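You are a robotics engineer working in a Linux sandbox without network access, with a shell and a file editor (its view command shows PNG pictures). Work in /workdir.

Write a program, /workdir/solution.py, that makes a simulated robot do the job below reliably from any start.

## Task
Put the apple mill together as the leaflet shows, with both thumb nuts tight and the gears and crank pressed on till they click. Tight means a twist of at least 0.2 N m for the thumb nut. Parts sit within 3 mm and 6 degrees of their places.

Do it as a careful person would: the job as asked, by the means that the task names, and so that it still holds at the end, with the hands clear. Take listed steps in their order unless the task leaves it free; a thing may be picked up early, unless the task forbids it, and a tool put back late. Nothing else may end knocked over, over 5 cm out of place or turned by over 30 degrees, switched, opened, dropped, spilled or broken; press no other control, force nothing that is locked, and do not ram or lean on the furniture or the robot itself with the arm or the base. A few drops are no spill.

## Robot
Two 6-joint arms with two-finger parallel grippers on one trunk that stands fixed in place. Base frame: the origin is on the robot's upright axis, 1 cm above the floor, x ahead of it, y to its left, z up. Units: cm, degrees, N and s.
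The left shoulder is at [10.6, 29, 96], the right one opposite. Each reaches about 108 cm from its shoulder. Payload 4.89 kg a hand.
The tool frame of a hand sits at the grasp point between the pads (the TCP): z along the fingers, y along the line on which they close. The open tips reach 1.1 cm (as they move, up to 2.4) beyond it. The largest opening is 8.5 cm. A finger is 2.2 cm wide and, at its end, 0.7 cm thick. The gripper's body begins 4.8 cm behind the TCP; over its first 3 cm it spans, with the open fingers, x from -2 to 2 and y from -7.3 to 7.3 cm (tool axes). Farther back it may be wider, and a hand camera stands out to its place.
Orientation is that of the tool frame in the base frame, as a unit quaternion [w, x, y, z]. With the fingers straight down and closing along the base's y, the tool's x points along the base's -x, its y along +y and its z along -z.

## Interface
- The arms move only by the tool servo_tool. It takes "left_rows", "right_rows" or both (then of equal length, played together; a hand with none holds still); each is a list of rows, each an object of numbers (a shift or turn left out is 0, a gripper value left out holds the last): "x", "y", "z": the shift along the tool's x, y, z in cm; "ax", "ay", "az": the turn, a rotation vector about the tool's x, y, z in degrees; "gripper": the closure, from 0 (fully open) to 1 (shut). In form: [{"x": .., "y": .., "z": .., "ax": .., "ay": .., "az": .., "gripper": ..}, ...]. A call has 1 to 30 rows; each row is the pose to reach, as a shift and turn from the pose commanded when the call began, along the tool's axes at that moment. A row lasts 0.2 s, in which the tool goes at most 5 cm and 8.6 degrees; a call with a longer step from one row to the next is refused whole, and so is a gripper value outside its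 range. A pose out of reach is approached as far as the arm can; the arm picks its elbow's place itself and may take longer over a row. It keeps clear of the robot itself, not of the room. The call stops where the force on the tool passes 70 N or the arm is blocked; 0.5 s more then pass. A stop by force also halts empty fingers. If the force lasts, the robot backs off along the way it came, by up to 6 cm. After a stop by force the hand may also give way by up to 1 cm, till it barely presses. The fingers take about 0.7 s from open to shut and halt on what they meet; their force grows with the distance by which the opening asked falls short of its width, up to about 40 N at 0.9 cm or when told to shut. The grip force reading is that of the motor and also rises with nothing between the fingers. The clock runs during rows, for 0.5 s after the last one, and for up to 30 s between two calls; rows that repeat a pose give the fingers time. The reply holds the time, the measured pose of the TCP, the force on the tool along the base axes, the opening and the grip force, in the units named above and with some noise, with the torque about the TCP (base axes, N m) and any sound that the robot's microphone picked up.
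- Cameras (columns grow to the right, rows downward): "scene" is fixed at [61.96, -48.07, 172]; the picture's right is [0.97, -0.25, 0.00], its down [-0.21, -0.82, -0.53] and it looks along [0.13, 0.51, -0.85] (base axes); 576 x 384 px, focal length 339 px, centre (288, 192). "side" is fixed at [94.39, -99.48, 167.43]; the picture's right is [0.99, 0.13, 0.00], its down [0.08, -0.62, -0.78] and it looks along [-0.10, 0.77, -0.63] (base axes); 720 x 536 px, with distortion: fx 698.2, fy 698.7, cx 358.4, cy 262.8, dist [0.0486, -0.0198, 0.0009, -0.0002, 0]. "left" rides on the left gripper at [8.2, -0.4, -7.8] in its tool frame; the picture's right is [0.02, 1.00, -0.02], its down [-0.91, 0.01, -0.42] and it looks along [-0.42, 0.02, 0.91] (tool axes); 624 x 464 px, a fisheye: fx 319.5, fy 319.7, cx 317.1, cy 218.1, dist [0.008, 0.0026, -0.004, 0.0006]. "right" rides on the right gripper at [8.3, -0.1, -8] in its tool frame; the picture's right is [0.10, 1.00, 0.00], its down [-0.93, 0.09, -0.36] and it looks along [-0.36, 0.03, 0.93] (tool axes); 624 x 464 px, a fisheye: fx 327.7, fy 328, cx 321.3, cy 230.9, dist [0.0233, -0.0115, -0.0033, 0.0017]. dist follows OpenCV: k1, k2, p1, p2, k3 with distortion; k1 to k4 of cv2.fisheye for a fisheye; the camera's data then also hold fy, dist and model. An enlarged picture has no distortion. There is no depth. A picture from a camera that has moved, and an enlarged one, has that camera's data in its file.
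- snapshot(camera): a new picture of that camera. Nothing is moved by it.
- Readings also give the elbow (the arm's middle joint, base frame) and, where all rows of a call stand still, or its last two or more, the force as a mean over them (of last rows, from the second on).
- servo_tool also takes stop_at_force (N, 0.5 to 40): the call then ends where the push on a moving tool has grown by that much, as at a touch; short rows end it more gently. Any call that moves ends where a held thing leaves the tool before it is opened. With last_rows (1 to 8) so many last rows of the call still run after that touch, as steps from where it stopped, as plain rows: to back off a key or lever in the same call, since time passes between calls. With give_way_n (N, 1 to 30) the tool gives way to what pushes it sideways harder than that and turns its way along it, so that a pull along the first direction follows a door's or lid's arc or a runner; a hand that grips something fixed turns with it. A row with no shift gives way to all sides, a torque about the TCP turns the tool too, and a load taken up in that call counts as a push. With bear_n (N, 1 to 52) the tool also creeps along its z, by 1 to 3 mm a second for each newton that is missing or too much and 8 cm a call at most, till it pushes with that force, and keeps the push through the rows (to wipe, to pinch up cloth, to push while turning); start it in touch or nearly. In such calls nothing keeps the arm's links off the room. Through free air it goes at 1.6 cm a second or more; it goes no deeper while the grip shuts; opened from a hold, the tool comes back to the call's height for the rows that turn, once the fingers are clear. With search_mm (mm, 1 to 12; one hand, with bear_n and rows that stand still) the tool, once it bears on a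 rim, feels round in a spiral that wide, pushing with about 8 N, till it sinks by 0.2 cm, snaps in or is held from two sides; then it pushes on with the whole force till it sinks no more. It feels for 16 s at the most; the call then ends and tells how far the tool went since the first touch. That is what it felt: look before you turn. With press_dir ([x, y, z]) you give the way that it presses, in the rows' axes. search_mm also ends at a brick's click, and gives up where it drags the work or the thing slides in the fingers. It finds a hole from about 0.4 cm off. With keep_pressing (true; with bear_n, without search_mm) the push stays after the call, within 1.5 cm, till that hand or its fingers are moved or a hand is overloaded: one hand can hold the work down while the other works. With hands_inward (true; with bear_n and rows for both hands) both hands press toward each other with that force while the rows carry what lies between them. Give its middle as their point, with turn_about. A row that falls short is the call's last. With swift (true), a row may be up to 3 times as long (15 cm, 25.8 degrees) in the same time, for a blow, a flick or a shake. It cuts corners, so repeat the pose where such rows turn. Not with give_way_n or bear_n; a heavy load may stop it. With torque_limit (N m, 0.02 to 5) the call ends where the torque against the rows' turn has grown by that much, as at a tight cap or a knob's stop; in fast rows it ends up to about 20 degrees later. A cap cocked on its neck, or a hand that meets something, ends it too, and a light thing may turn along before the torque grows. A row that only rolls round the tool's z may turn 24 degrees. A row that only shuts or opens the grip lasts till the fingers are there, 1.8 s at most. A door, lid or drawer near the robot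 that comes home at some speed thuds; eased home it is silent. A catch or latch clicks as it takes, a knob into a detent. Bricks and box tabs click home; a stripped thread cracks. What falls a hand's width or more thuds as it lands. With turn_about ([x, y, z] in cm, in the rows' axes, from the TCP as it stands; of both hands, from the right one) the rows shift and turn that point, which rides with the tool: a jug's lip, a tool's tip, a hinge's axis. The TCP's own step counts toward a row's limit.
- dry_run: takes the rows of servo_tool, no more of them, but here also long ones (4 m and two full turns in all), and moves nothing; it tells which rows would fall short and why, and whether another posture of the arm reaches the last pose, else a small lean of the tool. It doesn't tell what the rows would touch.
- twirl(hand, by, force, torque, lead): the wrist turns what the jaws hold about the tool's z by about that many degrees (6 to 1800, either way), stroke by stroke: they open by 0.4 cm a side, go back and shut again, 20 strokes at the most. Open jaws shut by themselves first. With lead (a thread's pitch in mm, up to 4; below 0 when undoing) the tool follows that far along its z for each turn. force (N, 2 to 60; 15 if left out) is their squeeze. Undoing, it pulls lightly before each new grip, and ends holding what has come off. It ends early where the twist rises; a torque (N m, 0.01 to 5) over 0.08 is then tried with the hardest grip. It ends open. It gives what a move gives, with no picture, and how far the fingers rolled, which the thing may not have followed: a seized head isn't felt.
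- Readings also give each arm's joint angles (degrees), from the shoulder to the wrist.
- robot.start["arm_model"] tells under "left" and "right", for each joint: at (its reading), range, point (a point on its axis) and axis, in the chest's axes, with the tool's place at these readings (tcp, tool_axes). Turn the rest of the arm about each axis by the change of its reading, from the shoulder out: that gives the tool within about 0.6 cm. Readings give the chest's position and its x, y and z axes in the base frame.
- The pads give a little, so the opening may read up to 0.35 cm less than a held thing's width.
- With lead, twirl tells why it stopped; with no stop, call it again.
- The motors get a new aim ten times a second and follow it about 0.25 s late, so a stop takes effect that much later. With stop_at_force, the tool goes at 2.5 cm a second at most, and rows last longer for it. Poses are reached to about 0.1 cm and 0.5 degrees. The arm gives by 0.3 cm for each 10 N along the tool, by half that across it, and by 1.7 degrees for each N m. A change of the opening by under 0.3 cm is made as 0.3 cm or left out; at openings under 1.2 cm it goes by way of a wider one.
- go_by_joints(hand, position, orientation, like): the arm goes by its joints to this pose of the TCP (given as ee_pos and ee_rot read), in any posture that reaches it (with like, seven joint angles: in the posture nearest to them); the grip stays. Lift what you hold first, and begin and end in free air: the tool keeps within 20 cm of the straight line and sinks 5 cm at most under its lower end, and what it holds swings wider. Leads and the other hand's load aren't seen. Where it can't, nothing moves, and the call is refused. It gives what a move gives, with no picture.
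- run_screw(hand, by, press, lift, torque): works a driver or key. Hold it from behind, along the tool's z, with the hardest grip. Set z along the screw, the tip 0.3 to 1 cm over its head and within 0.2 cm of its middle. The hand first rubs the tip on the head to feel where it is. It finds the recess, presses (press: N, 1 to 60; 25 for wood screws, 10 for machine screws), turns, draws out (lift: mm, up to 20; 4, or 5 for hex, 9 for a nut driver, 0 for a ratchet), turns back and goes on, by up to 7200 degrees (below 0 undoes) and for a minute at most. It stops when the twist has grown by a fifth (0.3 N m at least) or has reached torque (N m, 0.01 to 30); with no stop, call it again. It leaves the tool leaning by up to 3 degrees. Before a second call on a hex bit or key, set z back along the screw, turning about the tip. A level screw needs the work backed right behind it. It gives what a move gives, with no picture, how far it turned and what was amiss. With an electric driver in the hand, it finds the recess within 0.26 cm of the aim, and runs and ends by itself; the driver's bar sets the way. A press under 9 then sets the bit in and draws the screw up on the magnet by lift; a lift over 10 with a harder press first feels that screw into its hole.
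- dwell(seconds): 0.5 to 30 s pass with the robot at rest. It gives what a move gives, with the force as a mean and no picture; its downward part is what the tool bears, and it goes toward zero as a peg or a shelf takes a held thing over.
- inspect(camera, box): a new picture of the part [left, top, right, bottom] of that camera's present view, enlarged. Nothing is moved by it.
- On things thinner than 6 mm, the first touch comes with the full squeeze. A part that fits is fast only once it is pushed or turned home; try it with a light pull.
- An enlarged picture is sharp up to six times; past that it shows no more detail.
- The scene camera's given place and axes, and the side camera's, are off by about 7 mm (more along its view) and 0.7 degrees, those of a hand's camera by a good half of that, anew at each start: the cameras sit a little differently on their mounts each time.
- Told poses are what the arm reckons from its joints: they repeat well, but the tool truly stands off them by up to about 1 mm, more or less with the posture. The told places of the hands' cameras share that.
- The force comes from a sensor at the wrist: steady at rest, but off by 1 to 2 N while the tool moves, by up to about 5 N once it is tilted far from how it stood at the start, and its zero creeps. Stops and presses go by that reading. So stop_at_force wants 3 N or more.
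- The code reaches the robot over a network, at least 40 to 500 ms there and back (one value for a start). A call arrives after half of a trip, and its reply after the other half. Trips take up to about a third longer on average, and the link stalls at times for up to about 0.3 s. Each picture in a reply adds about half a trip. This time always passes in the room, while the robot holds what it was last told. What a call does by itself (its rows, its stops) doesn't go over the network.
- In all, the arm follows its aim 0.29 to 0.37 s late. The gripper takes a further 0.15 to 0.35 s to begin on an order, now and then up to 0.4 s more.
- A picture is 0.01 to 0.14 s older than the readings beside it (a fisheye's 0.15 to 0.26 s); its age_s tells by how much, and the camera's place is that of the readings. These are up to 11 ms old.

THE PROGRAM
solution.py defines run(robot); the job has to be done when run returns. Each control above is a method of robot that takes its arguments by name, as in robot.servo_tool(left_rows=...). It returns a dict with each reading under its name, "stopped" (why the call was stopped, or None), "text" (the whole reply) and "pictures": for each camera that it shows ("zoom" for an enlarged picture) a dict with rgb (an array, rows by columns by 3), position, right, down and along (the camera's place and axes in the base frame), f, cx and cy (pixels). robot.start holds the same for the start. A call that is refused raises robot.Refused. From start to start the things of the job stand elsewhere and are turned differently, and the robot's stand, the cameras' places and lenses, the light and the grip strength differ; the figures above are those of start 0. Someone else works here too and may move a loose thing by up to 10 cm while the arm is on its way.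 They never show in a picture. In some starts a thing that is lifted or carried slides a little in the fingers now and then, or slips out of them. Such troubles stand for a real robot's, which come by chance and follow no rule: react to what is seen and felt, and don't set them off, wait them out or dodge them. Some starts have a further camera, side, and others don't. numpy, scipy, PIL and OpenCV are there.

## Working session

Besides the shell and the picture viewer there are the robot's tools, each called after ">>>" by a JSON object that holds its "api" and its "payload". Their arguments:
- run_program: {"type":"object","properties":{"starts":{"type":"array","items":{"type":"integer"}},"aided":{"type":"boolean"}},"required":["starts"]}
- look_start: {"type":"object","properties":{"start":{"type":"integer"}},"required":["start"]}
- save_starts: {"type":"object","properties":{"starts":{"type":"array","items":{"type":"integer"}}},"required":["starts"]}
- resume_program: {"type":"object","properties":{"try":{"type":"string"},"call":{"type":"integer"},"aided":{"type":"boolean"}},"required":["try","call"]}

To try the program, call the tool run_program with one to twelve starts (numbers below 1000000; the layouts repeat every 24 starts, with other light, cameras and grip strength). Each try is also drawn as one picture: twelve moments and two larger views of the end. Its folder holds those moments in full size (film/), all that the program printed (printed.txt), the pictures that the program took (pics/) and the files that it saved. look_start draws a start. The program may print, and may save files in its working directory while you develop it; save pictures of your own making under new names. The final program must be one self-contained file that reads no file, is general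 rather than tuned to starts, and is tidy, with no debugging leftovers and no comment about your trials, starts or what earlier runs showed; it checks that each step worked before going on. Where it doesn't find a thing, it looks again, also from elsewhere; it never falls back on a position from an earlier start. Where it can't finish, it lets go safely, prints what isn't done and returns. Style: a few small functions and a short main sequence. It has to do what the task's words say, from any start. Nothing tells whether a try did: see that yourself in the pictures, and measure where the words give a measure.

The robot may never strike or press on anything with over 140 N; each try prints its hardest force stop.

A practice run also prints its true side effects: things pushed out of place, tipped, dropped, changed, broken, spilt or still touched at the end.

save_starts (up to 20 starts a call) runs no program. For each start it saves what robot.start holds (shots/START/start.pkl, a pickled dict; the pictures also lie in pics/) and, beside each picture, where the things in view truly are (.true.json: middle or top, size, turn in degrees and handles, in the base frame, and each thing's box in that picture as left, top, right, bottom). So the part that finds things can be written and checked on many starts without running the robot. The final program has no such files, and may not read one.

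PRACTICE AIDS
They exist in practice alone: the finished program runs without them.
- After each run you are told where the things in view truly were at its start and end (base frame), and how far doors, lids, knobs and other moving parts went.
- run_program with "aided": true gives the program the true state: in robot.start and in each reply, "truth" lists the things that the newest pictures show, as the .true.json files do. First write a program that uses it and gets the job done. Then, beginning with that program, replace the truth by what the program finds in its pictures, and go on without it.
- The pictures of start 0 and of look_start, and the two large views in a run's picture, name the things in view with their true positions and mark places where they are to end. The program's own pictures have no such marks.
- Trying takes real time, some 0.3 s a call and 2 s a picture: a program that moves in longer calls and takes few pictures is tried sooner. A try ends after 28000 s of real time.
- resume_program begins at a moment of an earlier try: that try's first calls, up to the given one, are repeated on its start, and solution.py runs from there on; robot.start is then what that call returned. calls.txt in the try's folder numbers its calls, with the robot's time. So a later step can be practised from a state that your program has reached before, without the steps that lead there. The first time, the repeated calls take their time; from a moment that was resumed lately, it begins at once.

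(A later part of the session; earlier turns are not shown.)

```bash
cd /workdir && ls runs | tail -8; cat dev/br.sh dev/lg.sh; cat dev/wrap.py; cat build.py; ls runs/026_start5 | head -30
```

```text
023_start2
023_start4
024_start0
024_start1
025_start1
026_start5
026_start6
026_start7
#!/bin/bash
# br.sh run : brief log, a line a part
/workdir/dev/lg.sh $1 300 | python3 -c "
import sys,re
out=[]
for l in sys.stdin:
    l=l.strip();t=l.split(' ',1)[-1]
    if t.startswith('plan'): out.append('\n'+l.split(' [')[0].replace('plan ',''))
    elif t.startswith('distance'): out.append('d'+t[9:])
    elif t.startswith('seated'): out.append('seat'+re.sub('^[a-z ]*',' ',t))
    elif 'since the first touch' in t: out.append('FEEL'+t.split(':')[-1])
    elif 'heard' in t: out.append(t[1:].strip().upper())
    elif t.startswith(('TROUBLE','SLID','Traceback','workplace')): out.append(t[:90])
    elif t.startswith('checkpoint') and 'hover' not in t: out.append('@'+t.split()[1])
    elif 'twirl' in t: out.append('twirl')
print(' '.join(out))"
#!/bin/bash
# lg.sh run : compact log
f=$(ls -d /workdir/runs/$1*/log.txt | head -1)
grep -v -e "> stopped" -e " shot " $f | sed -e 's/the force on the tool changed by as much as was asked.*/TOUCH/' -e 's/ (\(left\|right\) hand)//' -e "s/{'stop_at_force': \([0-9.]*\)}/sf\1/" -e 's/  */ /g' -e 's/\[ /[/g' -e 's/ \]/]/g' -e 's/-0\.\([] ]\)/0\1/g' -e 's/\([[ -]\)0\./\1./g' | cut -c1-${2:-220}
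import traceback
_run = run
def run(robot):
    try: _run(robot)
    except Exception: log(traceback.format_exc()); print(traceback.format_exc()[-600:])
    dump()
import sys,glob,re
# build.py [extra files...]: debug build; build.py final: the tidy one
final=sys.argv[1:]==['final']
state=''
for a in sys.argv[1:]:
    if ':' in a:
        import pickle,base64
        run,call=a.split(':');sys.argv.remove(a)
        st=pickle.load(open(glob.glob(f'runs/{run}*/states.pkl')[0],'rb'))['states'][int(call)]
        state=f"import base64\nSTATE = pickle.loads(base64.b64decode({base64.b64encode(pickle.dumps(st))!r})); CALLS[0] = {call}\n"
files=['src/head.py']+([] if final else ['dev/dbg.py'])+sorted(glob.glob('src/?_*.py'))+([] if final else sys.argv[1:])
parts=[open(f).read().strip('\n') for f in files]
text='\n\n\n'.join(parts)+'\n'+state
if final: text=''.join(l for l in text.splitlines(True) if not l.rstrip().endswith('#dbg'))
compile(text,'solution.py','exec');open('solution.py','w').write(text);print(len(text.splitlines()),'lines')
calls.txt
film
film.png
log.txt
pics
printed.txt
shots.pkl
solution.py
states.pkl
```

```bash
cd /workdir && for r in 026_start5 026_start6 026_start7; do echo == $r; dev/lg.sh $r 230 | grep -B4 -A1 "slipped out" | grep -v "^Mishap"; done
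```

```text
== 026_start5
 523 #209 r 3 at [65.94 -2.93 81.43] err [.03 . .01 -.11 -.11 .27] F [.6 -.2 .3] M [.01 .08 .02] w 4.35 
 525 #210 r 11 sf6 at [65.95 -2.92 76.44] err [.02 .01 . -.11 -.11 .27] F [.2 -.2 .5] M [.01 .01 -.01] w 4.35 
 526 #211 r 1 at [65.95 -2.92 76.44] err [.02 .01 . -.12 . .2] F [. -.1 .7] M [.05 .0 -.02] w 2.89 
 529 #212 r 7 sf16 at [65.93 -2.9 79.48] err [.04 .03 -.04 -.11 -.11 .2] F [.4 -.7 -.3] M [.1 .04 -.02] w .0 stopped in row 7: the held thing left the tool; the commanded pose is now the measured one
 529 TROUBLE the thumb nut slipped out of the fingers
 530 #213 r 1 at [65.92 -2.91 79.46] err [.01 -.01 .02 . 0 0] F [.2 -.8 -.5] M [.11 .01 -.03] w 3.6 
--
 937 #335 r 7 sf16 at [59.93 -6.52 80.38] err [. -.05 .01 .16 -.09 .03] F [-1.5 .3 -2.9] M [-.04 -.07 .22] w 2.21 
 940 #336 r 29 at [60.75 -8.1 103.16] err [-27.21 17.01 -4.48 -12.91 83.58 -17.16] F [-1.2 .4 .] M [-.01 -.08 .2] w .0 stopped in row 8: the held thing left the tool; the commanded pose is now the measured one
 940 > heard: thud
 945 #337 r 30 sf4 at [58.4 -11.93 103.11] err [-.03 .03 .04 -.06 -.01 .15] F [-1.5 .5 -.3] M [-.05 -.1 .21] w .0 
 945 TROUBLE the large gear slipped out of the fingers
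 946 #338 r 1 at [58.41 -11.94 103.11] err [-.02 .02 .04 -.06 -.01 .15] F [-1.4 .6 -.3] M [-.04 -.09 .21] w 3.2 
== 026_start6
 595 #267 r 1 at [61.36 -56.39 76.3] err [-.04 -.02 -.05 .2 .2 .17] F [1. -.2 .9] M [.04 .14 .01] w 2.88 
 597 #268 r 7 sf16 at [61.31 -56.36 79.29] err [.01 . -.03 .2 .2 .17] F [.2 -.5 -.4] M [.05 .03 -.01] w 2.88 
 599 #269 r 26 at [61.28 -56.39 96.7] err [57.77 -10.42 -2.69 .09 -.08 75.78] F [1. -.1 -.2] M [-.01 .12 -.03] w .0 stopped in row 5: the held thing left the tool; the commanded pose is now the measured one
 599 #270 r 2 sf4 at [61.29 -56.39 96.68] err [-.01 . .02 .02 .23 -.01] F [.8 -.5 -.3] M [.06 .1 -.02] w .0 
 599 TROUBLE the thumb nut slipped out of the fingers
 600 #271 r 1 at [61.29 -56.39 96.67] err [-.01 . .03 .02 .2 -.01] F [.8 -.3 -.1] M [.02 .1 -.02] w 3.6 
--
 676 #309 r 7 sf16 at [61.11 -56.48 79.18] err [-.05 .02 .07 -.01 .11 -.2] F [.9 -.1 -.2] M [-.01 .14 -.02] w 2.84 
 678 #310 r 27 at [61.09 -56.49 98.3] err [57.87 -10.28 -4.47 .07 -.07 55.93] F [.5 -.4 .5] M [.04 .06 .0] w .0 stopped in row 6: the held thing left the tool; the commanded pose is now the measured one
 678 > heard: thud
 679 #311 r 2 sf4 at [61.08 -56.49 98.3] err [.01 . 0 -.13 .1 0] F [.6 -.2 .2] M [.02 .09 .0] w .0 
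 679 TROUBLE the thumb nut slipped out of the fingers
 680 #312 r 1 at [61.08 -56.49 98.3] err [.01 . 0 -.13 .1 0] F [.5 -.3 .4] M [.04 .08 .0] w 3.6 
== 026_start7
 320 #130 r 3 at [81.54 3.33 88.24] err [-.07 0 . .11 -.33 -.2] F [.4 1. .] M [-.14 .07 -.04] w 2.59 
 322 #131 r 12 sf6 at [82.32 3.33 83.34] err [.01 -.04 -.04 .11 -.33 -.2] F [.1 .9 .7] M [-.13 .04 -.03] w 2.59 
 323 #132 r 1 at [82.31 3.33 83.37] err [.01 -.04 -.07 .22 .26 -.21] F [.4 .9 .3] M [-.11 .01 -.04] w 1.0 
 325 #133 r 7 sf16 at [82.36 3.35 86.36] err [-.03 -.02 -.02 .2 .2 -.2] F [.4 .5 -.1] M [-.08 .07 -.04] w .0 stopped in row 7: the held thing left the tool; the commanded pose is now the measured one
 325 TROUBLE the scraper board slipped out of the fingers
 326 #134 r 1 at [82.36 3.35 86.35] err [. . .01 0 . 0] F [.5 .6 -.1] M [-.09 .06 -.04] w 1.81 
--
 477 #204 r 7 sf16 at [82.21 -63.64 80.59] err [.04 -.01 .01 -.2 .03 -.08] F [.6 1.1 -2.3] M [-.16 .1 -.02] w 1.67 
 479 #205 r 22 at [82.25 -63.63 99.43] err [-13.05 -47.64 -4.47 -.29 -.13 1.87] F [.9 .6 .1] M [-.09 .16 -.03] w .0 stopped in row 6: the held thing left the tool; the commanded pose is now the measured one
 479 > heard: thud
 480 #206 r 2 sf10 at [82.26 -63.63 99.47] err [-.01 . -.04 -.1 .13 .] F [.7 .6 -.4] M [-.1 .12 -.03] w .0 
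 480 TROUBLE the bearing bar slipped out of the fingers
 481 #207 r 1 at [82.26 -63.63 99.47] err [-.01 . -.04 -.1 .13 .] F [.6 .5 -.3] M [-.08 .11 -.03] w 2.48 
--
 907 #314 r 3 at [69.44 -43.9 82.08] err [.01 -.02 .01 .06 -.02 .28] F [.8 2.6 .8] M [-.37 .04 .14] w 4.05 
 909 #315 r 12 sf6 at [68.87 -40.12 78.92] err [.04 -.06 -.04 .06 -.02 .28] F [.7 2.3 1.] M [-.37 .03 .12] w 4.05 
 911 #316 r 1 at [68.85 -40.11 78.92] err [.05 -.06 -.03 .06 -.02 .2] F [.4 3.1 1.2] M [-.35 .14 .14] w 2.19 
 913 #317 r 7 sf16 at [68.84 -40.12 81.89] err [.02 -.06 -.01 .06 -.02 .2] F [.7 2.4 .2] M [-.3 .04 .11] w .0 stopped in row 7: the held thing left the tool; the commanded pose is now the measured one
 913 TROUBLE the small gear slipped out of the fingers
 914 #318 r 1 at [68.85 -40.12 81.93] err [.03 .01 -.03 -.15 -.01 -.07] F [.6 2.3 .] M [-.27 .03 .08] w 3.21 
```

```bash
cd /workdir && for r in 026_start5 026_start6 026_start7; do echo == $r; dev/br.sh $r | cut -c1-330; done
```

```text
== 026_start5
@34 
98 hopper right .8 direct SLID 
138 frame right .0 direct 
172 frame right .0 direct 
192 pulp dish left .0 direct d.07 d.07 seat .47 [-.03 -.02 .02 .08 -.12 -.16] @92 
235 long roller left .5 direct SLID d-.09 d-.02 seat .58 [-.01 .03 -.12 1.33 .01 -.15] @108 
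271 short roller left 3.9 direct d-.02 d.04 seat .59 [.03 .06 -.09 .65 .01 .32] @124 
309 scraper board left 1.3 direct d3.93 FEEL [.01, .01, -.02] d.02 seat .56 [.07 .02 .04 .11 -.66 .21] @141 
369 scraper board right 1.8 direct SLID d-.03 d.0 seat .63 [.07 -.03 .03 .18 -.51 -.06] @163 
419 bearing bar right 6.0 direct d.05 d-.04 seat .79 [.02 .01 .06 .11 -.03 .05] @178 
456 bearing bar right 2.9 direct d.09 d.11 seat .83 [-.01 .01 .05 -.85 -.22 -.07] @193 
493 thumb nut right 8.1 stopover 
519 thumb nut right .6 direct TROUBLE the thumb nut slipped out of the fingers @244 
593 thumb nut right .6 direct d.78 d.96 FEEL [-.11, -.07, -.05] d.78 d.72 seat .67 [.02 -.05 .02 .23 -.14 .01] @274 
723 thumb nut right .6 direct d.8 d.77 d.73 seat .75 [.03 -.13 .06 .48 -.37 .03] @292 
774 small gear right 5.5 direct d.17 d.1 HEARD: SNAP seat .5 [-.03 .02 .02 -.09 .75 .94] @326 
912 large gear right 6.0 direct HEARD: THUD TROUBLE the large gear slipped out of the fingers @369 
1017 large gear right 6.0 direct d.2 d.11 HEARD: SNAP seat .45 [.01 . -.01 .24 .98 .56] @403 
1160 crank right 17.4 stopover 
1202 crank right 5.8 direct d.07 d.05 HEARD: SNAP seat .56 [.05 -.05 -.05 .46 .2 -.89] @451 
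1324 hopper right .8 direct d.78 d.82 d.83 d.78 d.84 d.84 d.03 d-.04 seat .71 [.04 .14 -.04 -.59 .08 .09] @486 
1407 finger guard left .9 direct d1.35 FEEL [-.2, -.1, -1.3] d.05 seat .78 [-.05 -.01 .14 .08 .43 -.13] @504
== 026_start6
@34 
94 pulp dish left .0 direct 
128 small gear left .0 direct 
154 thumb nut right .0 direct 
182 frame right .0 direct 
211 pulp dish left .0 direct d.03 d.02 seat .56 [.06 .03 .01 -.86 -.41 .08] @104 
246 long roller right .0 direct SLID d.1 d.12 seat .58 [.03 0 -.04 .71 -.02 -.02] @121 
281 short roller right 3.4 direct d.02 d.04 seat .65 [.06 -.01 -.03 .59 -.03 .07] @140 
313 scraper board left 1.2 direct d-.12 d-.07 seat .66 [-.03 -.04 . .19 .16 .15] @156 
347 scraper board right 1.1 direct d-.2 d-.18 seat .65 [.05 -.03 0 .18 -.35 0] @173 
383 bearing bar right 2.4 direct d.22 FEEL [-.06, -.1, .01] SLID d.0 seat .83 [-.01 -.04 .03 .08 .02 -.05] @190 
428 bearing bar right 4.3 direct TROUBLE the fingers met something on their way to the bearing bar @226 
492 bearing bar right 2.4 direct d.44 FEEL [-.15, -.08, .0] d.01 seat .86 [-.05 -.07 .03 .14 -.06 -.08] @244 
544 thumb nut right .6 direct d.7 d.69 d.65 seat .71 [0 -.02 .03 .05 -.48 -.01] @262 
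586 thumb nut right .6 direct TROUBLE the thumb nut slipped out of the fingers @302 
661 thumb nut right .6 direct HEARD: THUD TROUBLE the thumb nut slipped out of the fingers @343 
738 thumb nut right .6 direct SLID d1.34 FEEL [-.3, .03, -.01] d1.33 FEEL [-.28, .08, .0] d1.37 d1.34 d1.35 d1.37 d1.33 d1.34 d1.34 d1.34 d1.34 d1.34 d1.35 d1.36 d1.34 d1.35 d1.31 d1.35 d1.31 d1.35 d1.34 d1.33 d1.35 d1.35 TROUBLE the thumb nut doesn't go into its place TROUBLE the thumb nut is not where it was @476 TROUBLE the t
== 026_start7
@34 
97 thumb nut right .0 direct 
139 frame right .0 direct 
173 pulp dish right 3.6 direct d.05 d.04 seat .44 [-.02 -.06 .03 .39 -.4 -.32] @76 
204 long roller right .1 direct d.03 d.04 seat .57 [-.01 .02 0 .69 .09 -.05] @91 
236 short roller right 3.3 direct d.04 d.07 seat .63 [.07 -.01 -.07 .88 .02 .01] @108 
269 scraper board left 1.6 direct d-.04 d-.02 seat .76 [.03 .02 0 .09 -.24 -.18] @124 
307 scraper board right 1.3 direct TROUBLE the scraper board slipped out of the fingers @166 
390 scraper board right 1.3 direct d-.05 d-.01 seat .7 [-.07 -.02 . .17 .38 .16] @183 
431 bearing bar right 2.4 direct d.06 d.03 seat .79 [.01 .02 .04 -.03 -.22 .1] @198 
467 bearing bar right 2.4 direct HEARD: THUD TROUBLE the bearing bar slipped out of the fingers @238 
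541 bearing bar right 2.4 direct d.12 d.11 seat .76 [-.01 .04 .08 -.1 -.26 -.03] @254 
583 thumb nut right .6 direct d.81 d.82 SLID FEEL [-.36, -.12, -.01] d.56 d.54 seat .66 [.08 .1 . -.42 -.29 0] @284 
753 thumb nut right .6 direct d.79 d.99 FEEL [-.32, -.04, -.01] d.84 d.79 seat .7 [.08 . .05 0 -.15 .02] @311 
901 small gear right 5.5 direct TROUBLE the small gear slipped out of the fingers @349 
978 small gear right 5.5 direct d1.69 FEEL [.52, 2.84, .13] TROUBLE the frame is not where it was TROUBLE there is no free way for the right arm TROUBLE there is no free way for the right arm TROUBLE there is no free way for the right arm
```

View /workdir/runs/026_start6/film.png

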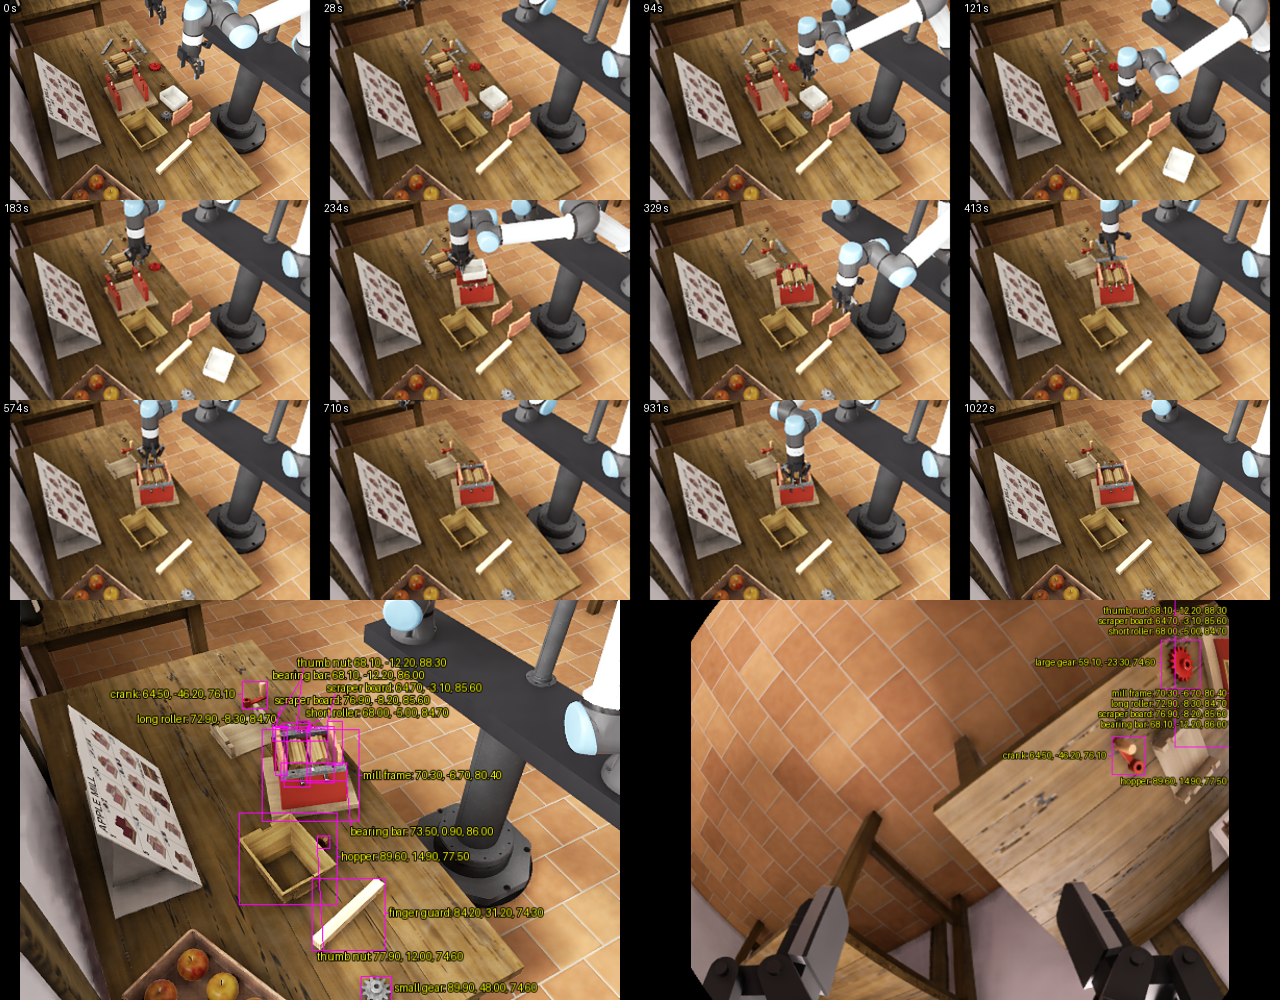

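```bash
cd /workdir && cat dev/dbg.py dev/tv.py dev/see.py; dev/lg.sh 026_start6 200 | sed -n '/^ *586 plan/,$p' | grep -v " fit \(frame\|pulp\|hopper\|finger\|crank\|large\|small\|roller\|apple\)" | grep -v "^ *[0-9]* #[0-9]* [lr] .* w 8.5" | head -90
```

```text
import time, pickle
np.set_printoptions(suppress=True, linewidth=200, precision=2)
LOG = open('log.txt', 'w')
T0 = time.time()
SHOTS = []
CALLS = [0]
def log(*a): print(f'{time.time() - T0:5.0f}', *a, file=LOG, flush=True)
def trace(arm, tool, aim, arguments):
    CALLS[0] += 1
    rows = arguments.get(arm.side + '_rows', [])
    err = numbers(inv(aim) @ arm.pose) if aim is not None else ''
    extra = {k: v for k, v in arguments.items() if not k.endswith('_rows')}
    log(f'  #{CALLS[0]}', arm.side[0], tool if tool != 'servo_tool' else '', len(rows), extra or '', 'at', arm.pose[:3, 3], 'err', err, 'F', arm.force, 'M', re.search(arm.side + r'_torque: (.*)', arm.text)[1].replace(',', ''), 'w', arm.opening, arm.stopped or '')
    for l in arm.text.split('\n'):
        if l.strip() and not l.startswith(('left_', 'right_', 'clock', 'chest')) and 'joints allow' not in l: log('       >', l)
def keep(arm, picture, reply):
    CALLS[0] += 1
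    SHOTS.append(dict(side=arm.side, pic=dict(picture, rgb=cv2.imencode('.png', np.asarray(picture['rgb']))[1]), pose=arm.pose, opening=arm.opening, correction=arm.correction, mount=arm.mount, truth=reply.get('truth'), call=CALLS[0]))
    log(f'  #{CALLS[0]}', arm.side[0], 'shot', len(SHOTS) - 1)
def dump(): pickle.dump(SHOTS, open('shots.pkl', 'wb'))
FITS = []
def drawn(views, thing, found, others): FITS.append(dict(shot=len(SHOTS) - 1, name=thing.kind.name, expected=thing.pose, pose=found.pose, score=found.score))
STATES = {}
def checkpoint(bench, tag):
    STATES[CALLS[0]] = dict(tag=tag, things=[(t.kind.name, t.pose, t.seat, (t.held, t.grip and t.kind.grips.index(t.grip))) for t in bench.things], table=bench.table, tabletop=bench.tabletop,
        arms=[dict(mounts=a.mounts[:], correction=a.correction, aim=a.aim, load=a.load and bench.things.index(a.load)) for a in bench.arms])
    log('checkpoint', CALLS[0], tag)
def dump(): pickle.dump(SHOTS, open('shots.pkl', 'wb')); pickle.dump(dict(states=STATES, fits=FITS), open('states.pkl', 'wb'))
def kinds(): return {k.name: k for k in globals().values() if isinstance(k, Kind)}
def restore(bench, state):
    K = kinds(); bench.things = []
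    for name, T, seat, grip in state['things']:
        t = Thing(K[name], T); t.seat = seat; bench.things.append(t)
        if isinstance(grip, tuple) and grip[1] is not None: t.held, t.grip = grip[0], t.kind.grips[grip[1]]
    bench.table, bench.tabletop, bench.frame = state['table'], state.get('tabletop', shift(84.2, 29, 73.15) @ turn('z', 14.9)), bench.all(FRAME)[0]
    for a, s in zip(bench.arms, state['arms']):
        a.mounts, a.correction, a.load = s['mounts'][:], s['correction'], None if s['load'] is None else bench.things[s['load']]
        a.mount = motion(trim_mean(a.mounts, 0.25))
STATE = None
class Proxy:
    def __init__(s, robot): s.robot = robot; s.start = robot.dwell(seconds=0.5); CALLS[0] += 1
    def __getattr__(s, name): return getattr(s.robot, name)
def resumed(robot):
    b = Bench(Proxy(robot)); restore(b, STATE); return b
# tv.py run name [from to]: for the shots with a fit of that thing: truth in the tool frame, and the fits' errors against the truth
exec(open('/workdir/dev/lib.py').read())
d=glob.glob(f'/workdir/runs/{sys.argv[1]}*')[0];L=pickle.load(open(d+'/shots.pkl','rb'));FT=pickle.load(open(d+'/states.pkl','rb'))['fits'];K=kinds();name=sys.argv[2]
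lo,hi=map(int,sys.argv[3:5]) if len(sys.argv)>3 else (0,1e9)
for n,s in enumerate(L):
    fs=[f for f in FT if f['shot']==n and name in f['name']]
    ts=[t for t in s['truth'] or [] if name in t['name']]
    if not fs or not ts or not lo<=s['call']<=hi: continue
    sh=K[fs[0]['name']].shape;t=min(ts,key=lambda t:norm(t['centre']-apply(fs[0]['pose'],sh.middle)))
    r=lambda v:str(np.round(v,2).tolist()).replace(',','')
    print(n,'#%d'%s['call'],'true',r(t['centre']),t['yaw'],t.get('tilt',''),'in tool',r(apply(inv(s['pose']),t['centre'])),'exp',r(apply(fs[0]['expected'],sh.middle)-t['centre']),*[f"| {f['score']:.2f} {r(apply(f['pose'],sh.middle)-t['centre'])}" for f in fs])
# see.py run shot[:zoom]... : overlays of the fits made on those shots
exec(open('/workdir/dev/lib.py').read())
run=glob.glob(f'/workdir/runs/{sys.argv[1]}*')[0].split('/')[-1];L=shots(run);FT=pickle.load(open(f'/workdir/runs/{run}/states.pkl','rb'))['fits'];K=kinds();ims=[]
for a in sys.argv[2:]:
    raw=a.endswith('r');a=a.rstrip('r');n,k=(a.split(':')+['1'])[:2];n=int(n);k=float(k);v=view_of(L[n]);fs={f['name']:f for f in FT if f['shot']==n}
    items=[(K[f['name']].shape,f['pose']) for f in fs.values()]
    im=draw(v,[] if raw else items,k=k)
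    if k>1:
        small=min(items,key=lambda i:i[0].radius) if items else None
        c=v.project(apply(small[1],small[0].middle[None]))[0] if small else v.project(apply(L[n]['pose'],np.array([[0,0,2.]])))[0]
        x,y=np.clip(c*k-(312,232),0,np.array(im.shape[1::-1])-(624,464)).astype(int);im=im[y:y+464,x:x+624].copy()
    cv2.putText(im,str(n),(5,18),0,.6,(255,255,0),2);ims.append(im)
sheet(ims,min(len(ims),2 if len(ims)<5 else 3),sc=1 if len(ims)<5 else .8)
 586 plan thumb nut right .6 direct [73.59 .94 86.69] tool z [0 0 -1.] [0 0 -1.]
 589 #263 r 18 at [61.19 -56.42 85.34] err [.11 -.05 -.1 .23 -.03 .27] F [.3 .3 .9] M [-.05 .03 .02] w 4.39 
 591 fit thumb nut .71 104 [-.01 .04 -.01 0 0 7.04]
 592 #265 r 3 at [61.3 -56.35 81.29] err [.01 .01 -.06 .24 .21 .05] F [-.1 -.2 .7] M [.02 -.02 .01] w 4.39 
 594 #266 r 12 sf6 at [61.36 -56.39 76.29] err [-.06 -.02 -.06 .24 .21 .17] F [.8 -.4 .7] M [.05 .1 .01] w 4.39 
 595 #267 r 1 at [61.36 -56.39 76.3] err [-.04 -.02 -.05 .2 .2 .17] F [1. -.2 .9] M [.04 .14 .01] w 2.88 
 597 #268 r 7 sf16 at [61.31 -56.36 79.29] err [.01 . -.03 .2 .2 .17] F [.2 -.5 -.4] M [.05 .03 -.01] w 2.88 
 599 #269 r 26 at [61.28 -56.39 96.7] err [57.77 -10.42 -2.69 .09 -.08 75.78] F [1. -.1 -.2] M [-.01 .12 -.03] w .0 stopped in row 5: the held thing left the tool; the commanded pose is now the measur
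 599 #270 r 2 sf4 at [61.29 -56.39 96.68] err [-.01 . .02 .02 .23 -.01] F [.8 -.5 -.3] M [.06 .1 -.02] w .0 
 599 TROUBLE the thumb nut slipped out of the fingers
 600 #271 r 1 at [61.29 -56.39 96.67] err [-.01 . .03 .02 .2 -.01] F [.8 -.3 -.1] M [.02 .1 -.02] w 3.6 
 601 #272 r 5 at [61.24 -56.35 105.78] err [.05 0 -.08 .02 .2 -.01] F [.8 -.3 .4] M [.02 .12 .0] w 3.6 
 603 #273 r 12 at [40.05 -68. 113.] err [-.04 .04 . .24 .27 .03] F [.7 .4 1.] M [-.05 .1 .0] w 3.6 
 660 found thumb nut .73 [61.12 -56.52 73.25] 9
 660 checkpoint 302 survey
 661 plan thumb nut right .6 direct [73.59 .94 86.69] tool z [0 0 -1.] [0 0 -1.]
 667 #304 r 15 at [61.11 -56.51 85.27] err [.01 .01 0 .12 -.11 .39] F [.5 .1 .5] M [-.01 .05 .01] w 4.43 
 669 fit thumb nut .69 104 [-.05 .02 -.02 . 0 2.93]
 670 #306 r 3 at [60.97 -56.54 81.23] err [.1 -.01 .02 -.01 .11 -.24] F [1.2 -.6 .8] M [.06 .16 .01] w 4.43 
 672 #307 r 12 sf6 at [61.05 -56.48 76.23] err [.01 .03 .02 -.01 .11 -.24] F [.7 -.1 .8] M [.01 .1 .02] w 4.43 
 674 #308 r 1 at [61.05 -56.48 76.24] err [.01 .03 .01 -.01 .11 -.2] F [.8 .1 .9] M [-.01 .11 .02] w 2.84 
 676 #309 r 7 sf16 at [61.11 -56.48 79.18] err [-.05 .02 .07 -.01 .11 -.2] F [.9 -.1 -.2] M [-.01 .14 -.02] w 2.84 
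 678 #310 r 27 at [61.09 -56.49 98.3] err [57.87 -10.28 -4.47 .07 -.07 55.93] F [.5 -.4 .5] M [.04 .06 .0] w .0 stopped in row 6: the held thing left the tool; the commanded pose is now the measured o
 678 > heard: thud
 679 #311 r 2 sf4 at [61.08 -56.49 98.3] err [.01 . 0 -.13 .1 0] F [.6 -.2 .2] M [.02 .09 .0] w .0 
 679 TROUBLE the thumb nut slipped out of the fingers
 680 #312 r 1 at [61.08 -56.49 98.3] err [.01 . 0 -.13 .1 0] F [.5 -.3 .4] M [.04 .08 .0] w 3.6 
 681 #313 r 5 at [61.1 -56.48 107.35] err [-.01 -.01 -.05 -.13 .1 0] F [.4 -.4 .5] M [.04 .07 .0] w 3.6 
 682 #314 r 13 at [39.99 -67.95 113.03] err [.04 .03 -.03 -.26 -.02 -.33] F [1.2 .2 .5] M [-.04 .16 .0] w 3.6 
 737 found thumb nut .48 [63.71 -56.01 73.27] 5
 737 checkpoint 343 survey
 738 plan thumb nut right .6 direct [73.59 .94 86.69] tool z [. . -1.] [0 0 -1.]
 745 #345 r 15 at [63.8 -56. 85.31] err [-.09 .01 -.02 -.23 .11 -.13] F [.4 .2 1.3] M [-.04 .05 .01] w 4.39 
 747 fit thumb nut .44 104 [-.23 0 0 0 0 -.03]
 748 #347 r 3 at [63.53 -56.08 81.27] err [-.04 -.05 .02 .01 -.22 -.05] F [.7 -.4 .9] M [.05 .11 .0] w 4.39 
 750 #348 r 12 sf6 at [63.49 -56.05 76.28] err [. -.02 .01 .01 -.22 -.05] F [.4 -.3 1.3] M [.03 .06 .02] w 4.39 
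 752 #349 r 1 at [63.49 -56.05 76.29] err [. -.02 0 .01 -.2 -.05] F [.4 -.1 1.3] M [.02 .07 .02] w 2.92 
 754 #350 r 7 sf16 at [63.52 -56.04 79.29] err [-.03 -.01 0 .01 -.2 -.05] F [.1 .5 .2] M [-.07 .0 .0] w 2.92 
 761 #351 r 26 at [73.57 .96 93.71] err [-.01 .03 .01 .1 .11 .22] F [.2 -.3 .5] M [.04 .02 .04] w 2.92 
 763 fit thumb nut .22 104 [.02 .01 -.01 -.05 .02 0]
 763 fit thumb nut .41 102 [-.14 -.07 .47 .23 1.74 .]
 763 SLID
 766 #353 r 8 sf6 at [73.51 1.02 90.57] err [.03 .01 .02 .13 .23 .17] F [.5 .2 1.4] M [-.03 .11 .01] w 2.92 
 767 fit thumb nut .36 90 [.01 . -.01 -.02 .03 .]
 767 fit thumb nut .36 104 [.24 .03 -.19 -.13 -1.13 0]
 767 hover off [-.05 -.01 0 -.14 .25 -.15]
 767 checkpoint 354 hover thumb nut
 771 #355 r 6 sf6 at [73.53 1.02 90.55] err [.01 -.02 -.86 .12 .23 .18] F [.8 . 1.6] M [.02 .09 .01] w 2.84 stopped in row 4: TOUCH
 771 distance 1.34
 813 #356 r 3 {'bear_n': 8, 'search_mm': 3, 'press_dir': [.03024389742068274, .00604443782852424, .9995242725617751]} at [73.25 1.06 90.53] err F [1. -2.6 8.] M [-.05 .09 -.01] w 2.81 
 813 > the right tool went since the first touch: [-.3, .03, -.01]
 816 #357 r 2 at [73.25 1.06 90.53] err [. . . -.1 -.06 .] F [1.1 -1.7 7.8] M [-.01 .13 -.01] w 2.81 
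 817 fit thumb nut .33 87 [.01 .02 . -.01 .02 .]
 817 fit thumb nut .39 101 [.3 .06 -.27 -.15 -2.53 0]
 818 distance 1.33
 824 #359 r 19 sf4 at [73.14 1.09 92.76] err [.03 .12 .44 -.1 -.07 -.47] F [.4 -.5 .] M [.06 .07 .01] w 2.81 
 826 #360 r 6 at [73.54 1.09 93.13] err [-.01 .02 .08 -.46 .26 -.33] F [.4 -.7 -.4] M [.08 .05 .0] w 2.81 
 827 fit thumb nut .29 87 [-.01 .02 -.02 -.03 -.01 .]
 827 fit thumb nut .33 89 [.06 .02 -.08 -.05 -2.31 .]
 830 #362 r 7 sf6 at [73.57 1.09 90.53] err [-.03 -.06 . -.24 .12 -.39] F [.3 -.3 1.2] M [.05 -.01 .02] w 2.81 
 831 fit thumb nut .32 87 [.01 .02 . 0 . .]
 831 fit thumb nut .33 90 [.08 .02 -.07 -.03 -1.05 0]
 831 hover off [.01 -.04 .01 .31 .15 .44]
 834 #364 r 2 sf6 at [73.55 1.09 90.53] err [.01 -.01 . .05 .31 -.01] F [.5 -.4 1.4] M [.02 .13 .01] w 2.81 
 835 fit thumb nut .34 87 [.02 .03 .01 -.05 .04 .]
 835 fit thumb nut .37 93 [.44 .08 -.35 -.25 1.02 .]
 835 hover off [-.01 -.04 .02 -.14 .27 -.13]
 835 checkpoint 365 hover thumb nut
 838 #366 r 6 sf6 at [73.55 1.09 90.53] err [-.03 -.03 -.86 .1 .21 .06] F [.8 -.1 1.9] M [.02 .14 .02] w 2.81 stopped in row 4: TOUCH
 876 #367 r 3 {'bear_n': 8, 'search_mm': 3, 'press_dir': [.030527832106825352, .005726665724265212, .9995175119859284]} at [73.27 1.18 90.53] err F [.1 -2.5 7.9] M [.01 .01 .0] w 2.81 
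 876 > the right tool went since the first touch: [-.28, .08, .0]
 879 #368 r 2 at [73.27 1.19 90.53] err [-.01 . . -.1 -.06 .] F [.2 -1.8 7.6] M [.0 .0 .0] w 2.81 
 880 fit thumb nut .34 87 [.01 .02 .01 . .05 .]
 880 fit thumb nut .37 89 [-.07 .02 .04 0 2.08 .]
 880 distance 1.37
 886 #370 r 19 sf4 at [73.19 1.22 92.72] err [.01 .09 .44 -.56 .19 -.98] F [.2 -.9 .2] M [.11 .02 -.01] w 2.81 
 888 #371 r 6 at [73.51 1.12 93.12] err [-.01 .03 .07 -.19 .02 -.41] F [-.1 -.6 .1] M [.07 -.03 .0] w 2.81 
 889 fit thumb nut .3 87 [-.01 .01 -.01 -.03 0 .]
 889 fit thumb nut .34 89 [.13 .02 -.12 -.05 -2.6 0]
 892 #373 r 7 sf6 at [73.55 1.14 90.52] err [-.05 . .01 -.18 .03 -.08] F [.2 -.5 1.5] M [.04 .05 -.01] w 2.81 
 893 fit thumb nut .34 87 [.01 .02 . 0 .03 .]
 893 fit thumb nut .39 93 [.24 .04 -.18 -.09 -3.25 .]
 893 hover off [.04 -.02 .01 .07 -.03 .26]
 893 checkpoint 374 hover thumb nut
 897 #375 r 6 sf6 at [73.55 1.14 90.52] err [-.07 -.03 -.86 -.18 .02 -.21] F [.5 -.3 2.] M [.04 .08 -.01] w 2.81 stopped in row 4: TOUCH
 897 distance 1.34
 899 #376 r 3 at [73.49 1.06 90.79] err [.06 . -.02 -.18 .02 -.21] F [.2 -.3 .3] M [.02 .02 .01] w 2.81 
 900 #377 r 2 sf5 at [73.42 .96 90.76] err [.08 .04 .01 -.18 .02 -.21] F [-.4 -.2 .1] M [.02 -.06 .0] w 2.81 
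 902 #378 r 7 sf6 at [73.47 .98 90.53] err [.02 0 -.87 -.18 .02 -.21] F [.1 . 1.4] M [-.02 -.02 .02] w 2.81 stopped in row 5: TOUCH
 902 distance 1.35
```

```bash
cd /workdir && dev/lg.sh 026_start7 220 | sed -n '/^ *901 plan/,$p' | grep -v " fit \(pulp\|hopper\|finger\|crank\|large\|roller\|apple\)" | grep -v "^ *[0-9]* #[0-9]* [lr] .* w 8.5" | head -70
```

```text
 901 plan small gear right 5.5 direct [72.82 -28.34 86.38] tool z [-.11 .76 -.64] [.14 .62 -.77]
 904 #312 r 17 at [69.89 -46.82 84.68] err [.06 -.02 . .12 -.01 .23] F [.8 2.6 .2] M [-.32 .04 .13] w 4.05 
 906 fit small gear .56 335 [-.08 .04 .01 . -.01 .08]
 907 #314 r 3 at [69.44 -43.9 82.08] err [.01 -.02 .01 .06 -.02 .28] F [.8 2.6 .8] M [-.37 .04 .14] w 4.05 
 909 #315 r 12 sf6 at [68.87 -40.12 78.92] err [.04 -.06 -.04 .06 -.02 .28] F [.7 2.3 1.] M [-.37 .03 .12] w 4.05 
 911 #316 r 1 at [68.85 -40.11 78.92] err [.05 -.06 -.03 .06 -.02 .2] F [.4 3.1 1.2] M [-.35 .14 .14] w 2.19 
 913 #317 r 7 sf16 at [68.84 -40.12 81.89] err [.02 -.06 -.01 .06 -.02 .2] F [.7 2.4 .2] M [-.3 .04 .11] w .0 stopped in row 7: the held thing left the tool; the commanded pose is now the measured one
 913 TROUBLE the small gear slipped out of the fingers
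 914 #318 r 1 at [68.85 -40.12 81.93] err [.03 .01 -.03 -.15 -.01 -.07] F [.6 2.3 .] M [-.27 .03 .08] w 3.21 
 915 #319 r 5 at [69.79 -46.9 87.72] err [.06 -.02 .01 -.15 -.01 -.07] F [.7 3.5 .4] M [-.43 .04 .13] w 3.21 
 918 #320 r 17 at [39.94 -67.99 112.99] err [.05 -.04 .01 -.21 .09 .18] F [-.3 .9 .3] M [-.16 -.02 -.02] w 3.21 
 976 fit frame .65 1136 [.02 .09 .02 .2 .02 -.04]
 977 found small gear .54 [68.65 -38.92 74.88] 14
 978 checkpoint 349 survey
 978 plan small gear right 5.5 direct [72.82 -28.34 86.38] tool z [-.53 .55 -.64] [.14 .62 -.77]
 986 #351 r 20 at [74.15 -44.63 84.62] err [. 0 .02 -.1 -.23 .11] F [.3 2.4 1.2] M [-.38 -.08 .24] w 4.05 
 987 fit small gear .55 335 [.04 -.03 .01 0 . 0]
 988 #353 r 3 at [72. -42.46 82.1] err [.06 -.01 .01 -.04 -.26 -.02] F [.9 2.7 1.1] M [-.39 -.02 .32] w 4.05 
 990 #354 r 11 sf6 at [69.42 -39.74 78.92] err [.03 .01 -.07 -.04 -.26 -.02] F [.8 1.5 .8] M [-.25 .0 .21] w 4.05 
 992 #355 r 1 at [69.41 -39.7 78.83] err [-.01 .04 .05 -.04 -.2 -.02] F [.1 2.8 .7] M [-.29 -.05 .26] w 2.19 
 994 #356 r 7 sf16 at [69.44 -39.78 81.85] err [-.05 . -.03 -.04 -.2 -.02] F [.8 2.7 -1.2] M [-.39 -.01 .29] w 2.19 
 1001 #357 r 26 at [70.65 -38.04 87.46] err [.01 -.04 .01 -.19 -.19 .19] F [1. 2.2 -2.1] M [-.34 .11 .03] w 2.19 
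 1002 fit small gear .33 105 [-.07 .02 .01 -.11 -.08 -.04]
 1002 fit small gear .33 107 [-.11 .02 -.01 -.09 .37 -.04]
 1002 fit frame .66 334 [-.04 .24 -.01 .04 -.01 .14]
 1005 #359 r 8 sf6 at [71.3 -34.98 87.42] err [.02 0 .01 -.04 -.24 .28] F [1.2 2.4 -2.4] M [-.33 .11 .03] w 2.19 
 1006 fit small gear .34 105 [-.08 .02 .01 -.13 -.15 .02]
 1006 fit small gear .37 111 [-.07 .02 -.17 -.14 -1.68 -.03]
 1007 fit frame .66 341 [.02 -.02 .01 .05 .01 -.03]
 1007 hover off [-.01 .01 -.03 -.14 -.21 -.2]
 1007 checkpoint 360 hover small gear
 1014 #361 r 28 sf6 at [71.64 -33.65 87.53] err [1.31 -.02 -1.23 -.14 -.31 .3] F [.8 3.1 .6] M [-.29 .05 .0] w 2.19 stopped in row 14: TOUCH
 1014 distance 1.69
 1052 #362 r 3 {'bear_n': 8, 'search_mm': 3, 'press_dir': [-.7596287420692165, .0024257740491924404, .6503524351016178]} at [72.46 -29.4 87.65] err F [1.2 2. -.2] M [-.23 .09 .03] w 2.19 stopped in row 3: it sank and bea
 1052 > the right tool went since the first touch: [.52, 2.84, .13]
 1055 #363 r 2 at [72.46 -29.41 87.66] err [. 0 -.01 0 0 0] F [1. 3. -.2] M [-.28 .1 .04] w 2.19 
 1057 fit small gear .32 56 [-.02 .02 .01 -.1 -.02 .04]
 1057 fit small gear .43 38 [-.25 0 -.42 -.02 .27 -.05]
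 1057 fit frame .12 342 [-.07 .01 .02 -.02 .05 -.37]
 1057 fit frame .28 305 [.23 1.34 .03 -.09 .24 -2.28]
 1066 #365 r 30 sf4 at [72.04 -31.14 87.67] err [-2.07 .1 1.63 0 0 0] F [.1 2.1 -1.1] M [-.28 .11 .04] w 2.19 stopped in row 14: TOUCH
 1066 TROUBLE the frame is not where it was
 1067 TROUBLE there is no free way for the right arm
 1067 TROUBLE there is no free way for the right arm
 1067 TROUBLE there is no free way for the right arm
 1074 #366 r 30 sf4 at [72.03 -31.12 87.64] err [-7.41 .05 -9.38 .04 -.12 -.09] F [.9 1.4 -.4] M [-.19 .08 .0] w 2.19 stopped in row 3: TOUCH
 1076 #367 r 1 at [72.11 -31.09 87.64] err [-.04 -.07 .03 -.41 .24 .22] F [.5 1.7 -.3] M [-.23 .04 -.02] w 3.16 
 1078 #368 r 5 at [70.76 -36.54 94.76] err [-.05 -.04 -.04 -.05 .18 .15] F [.4 2.2 -.5] M [-.26 .01 -.04] w 3.16 
 1081 #369 r 22 at [40.06 -67.85 113.18] err [.06 .15 -.18 .26 .02 .18] F [1. .8 -.2] M [-.15 .16 -.02] w 3.16 
```

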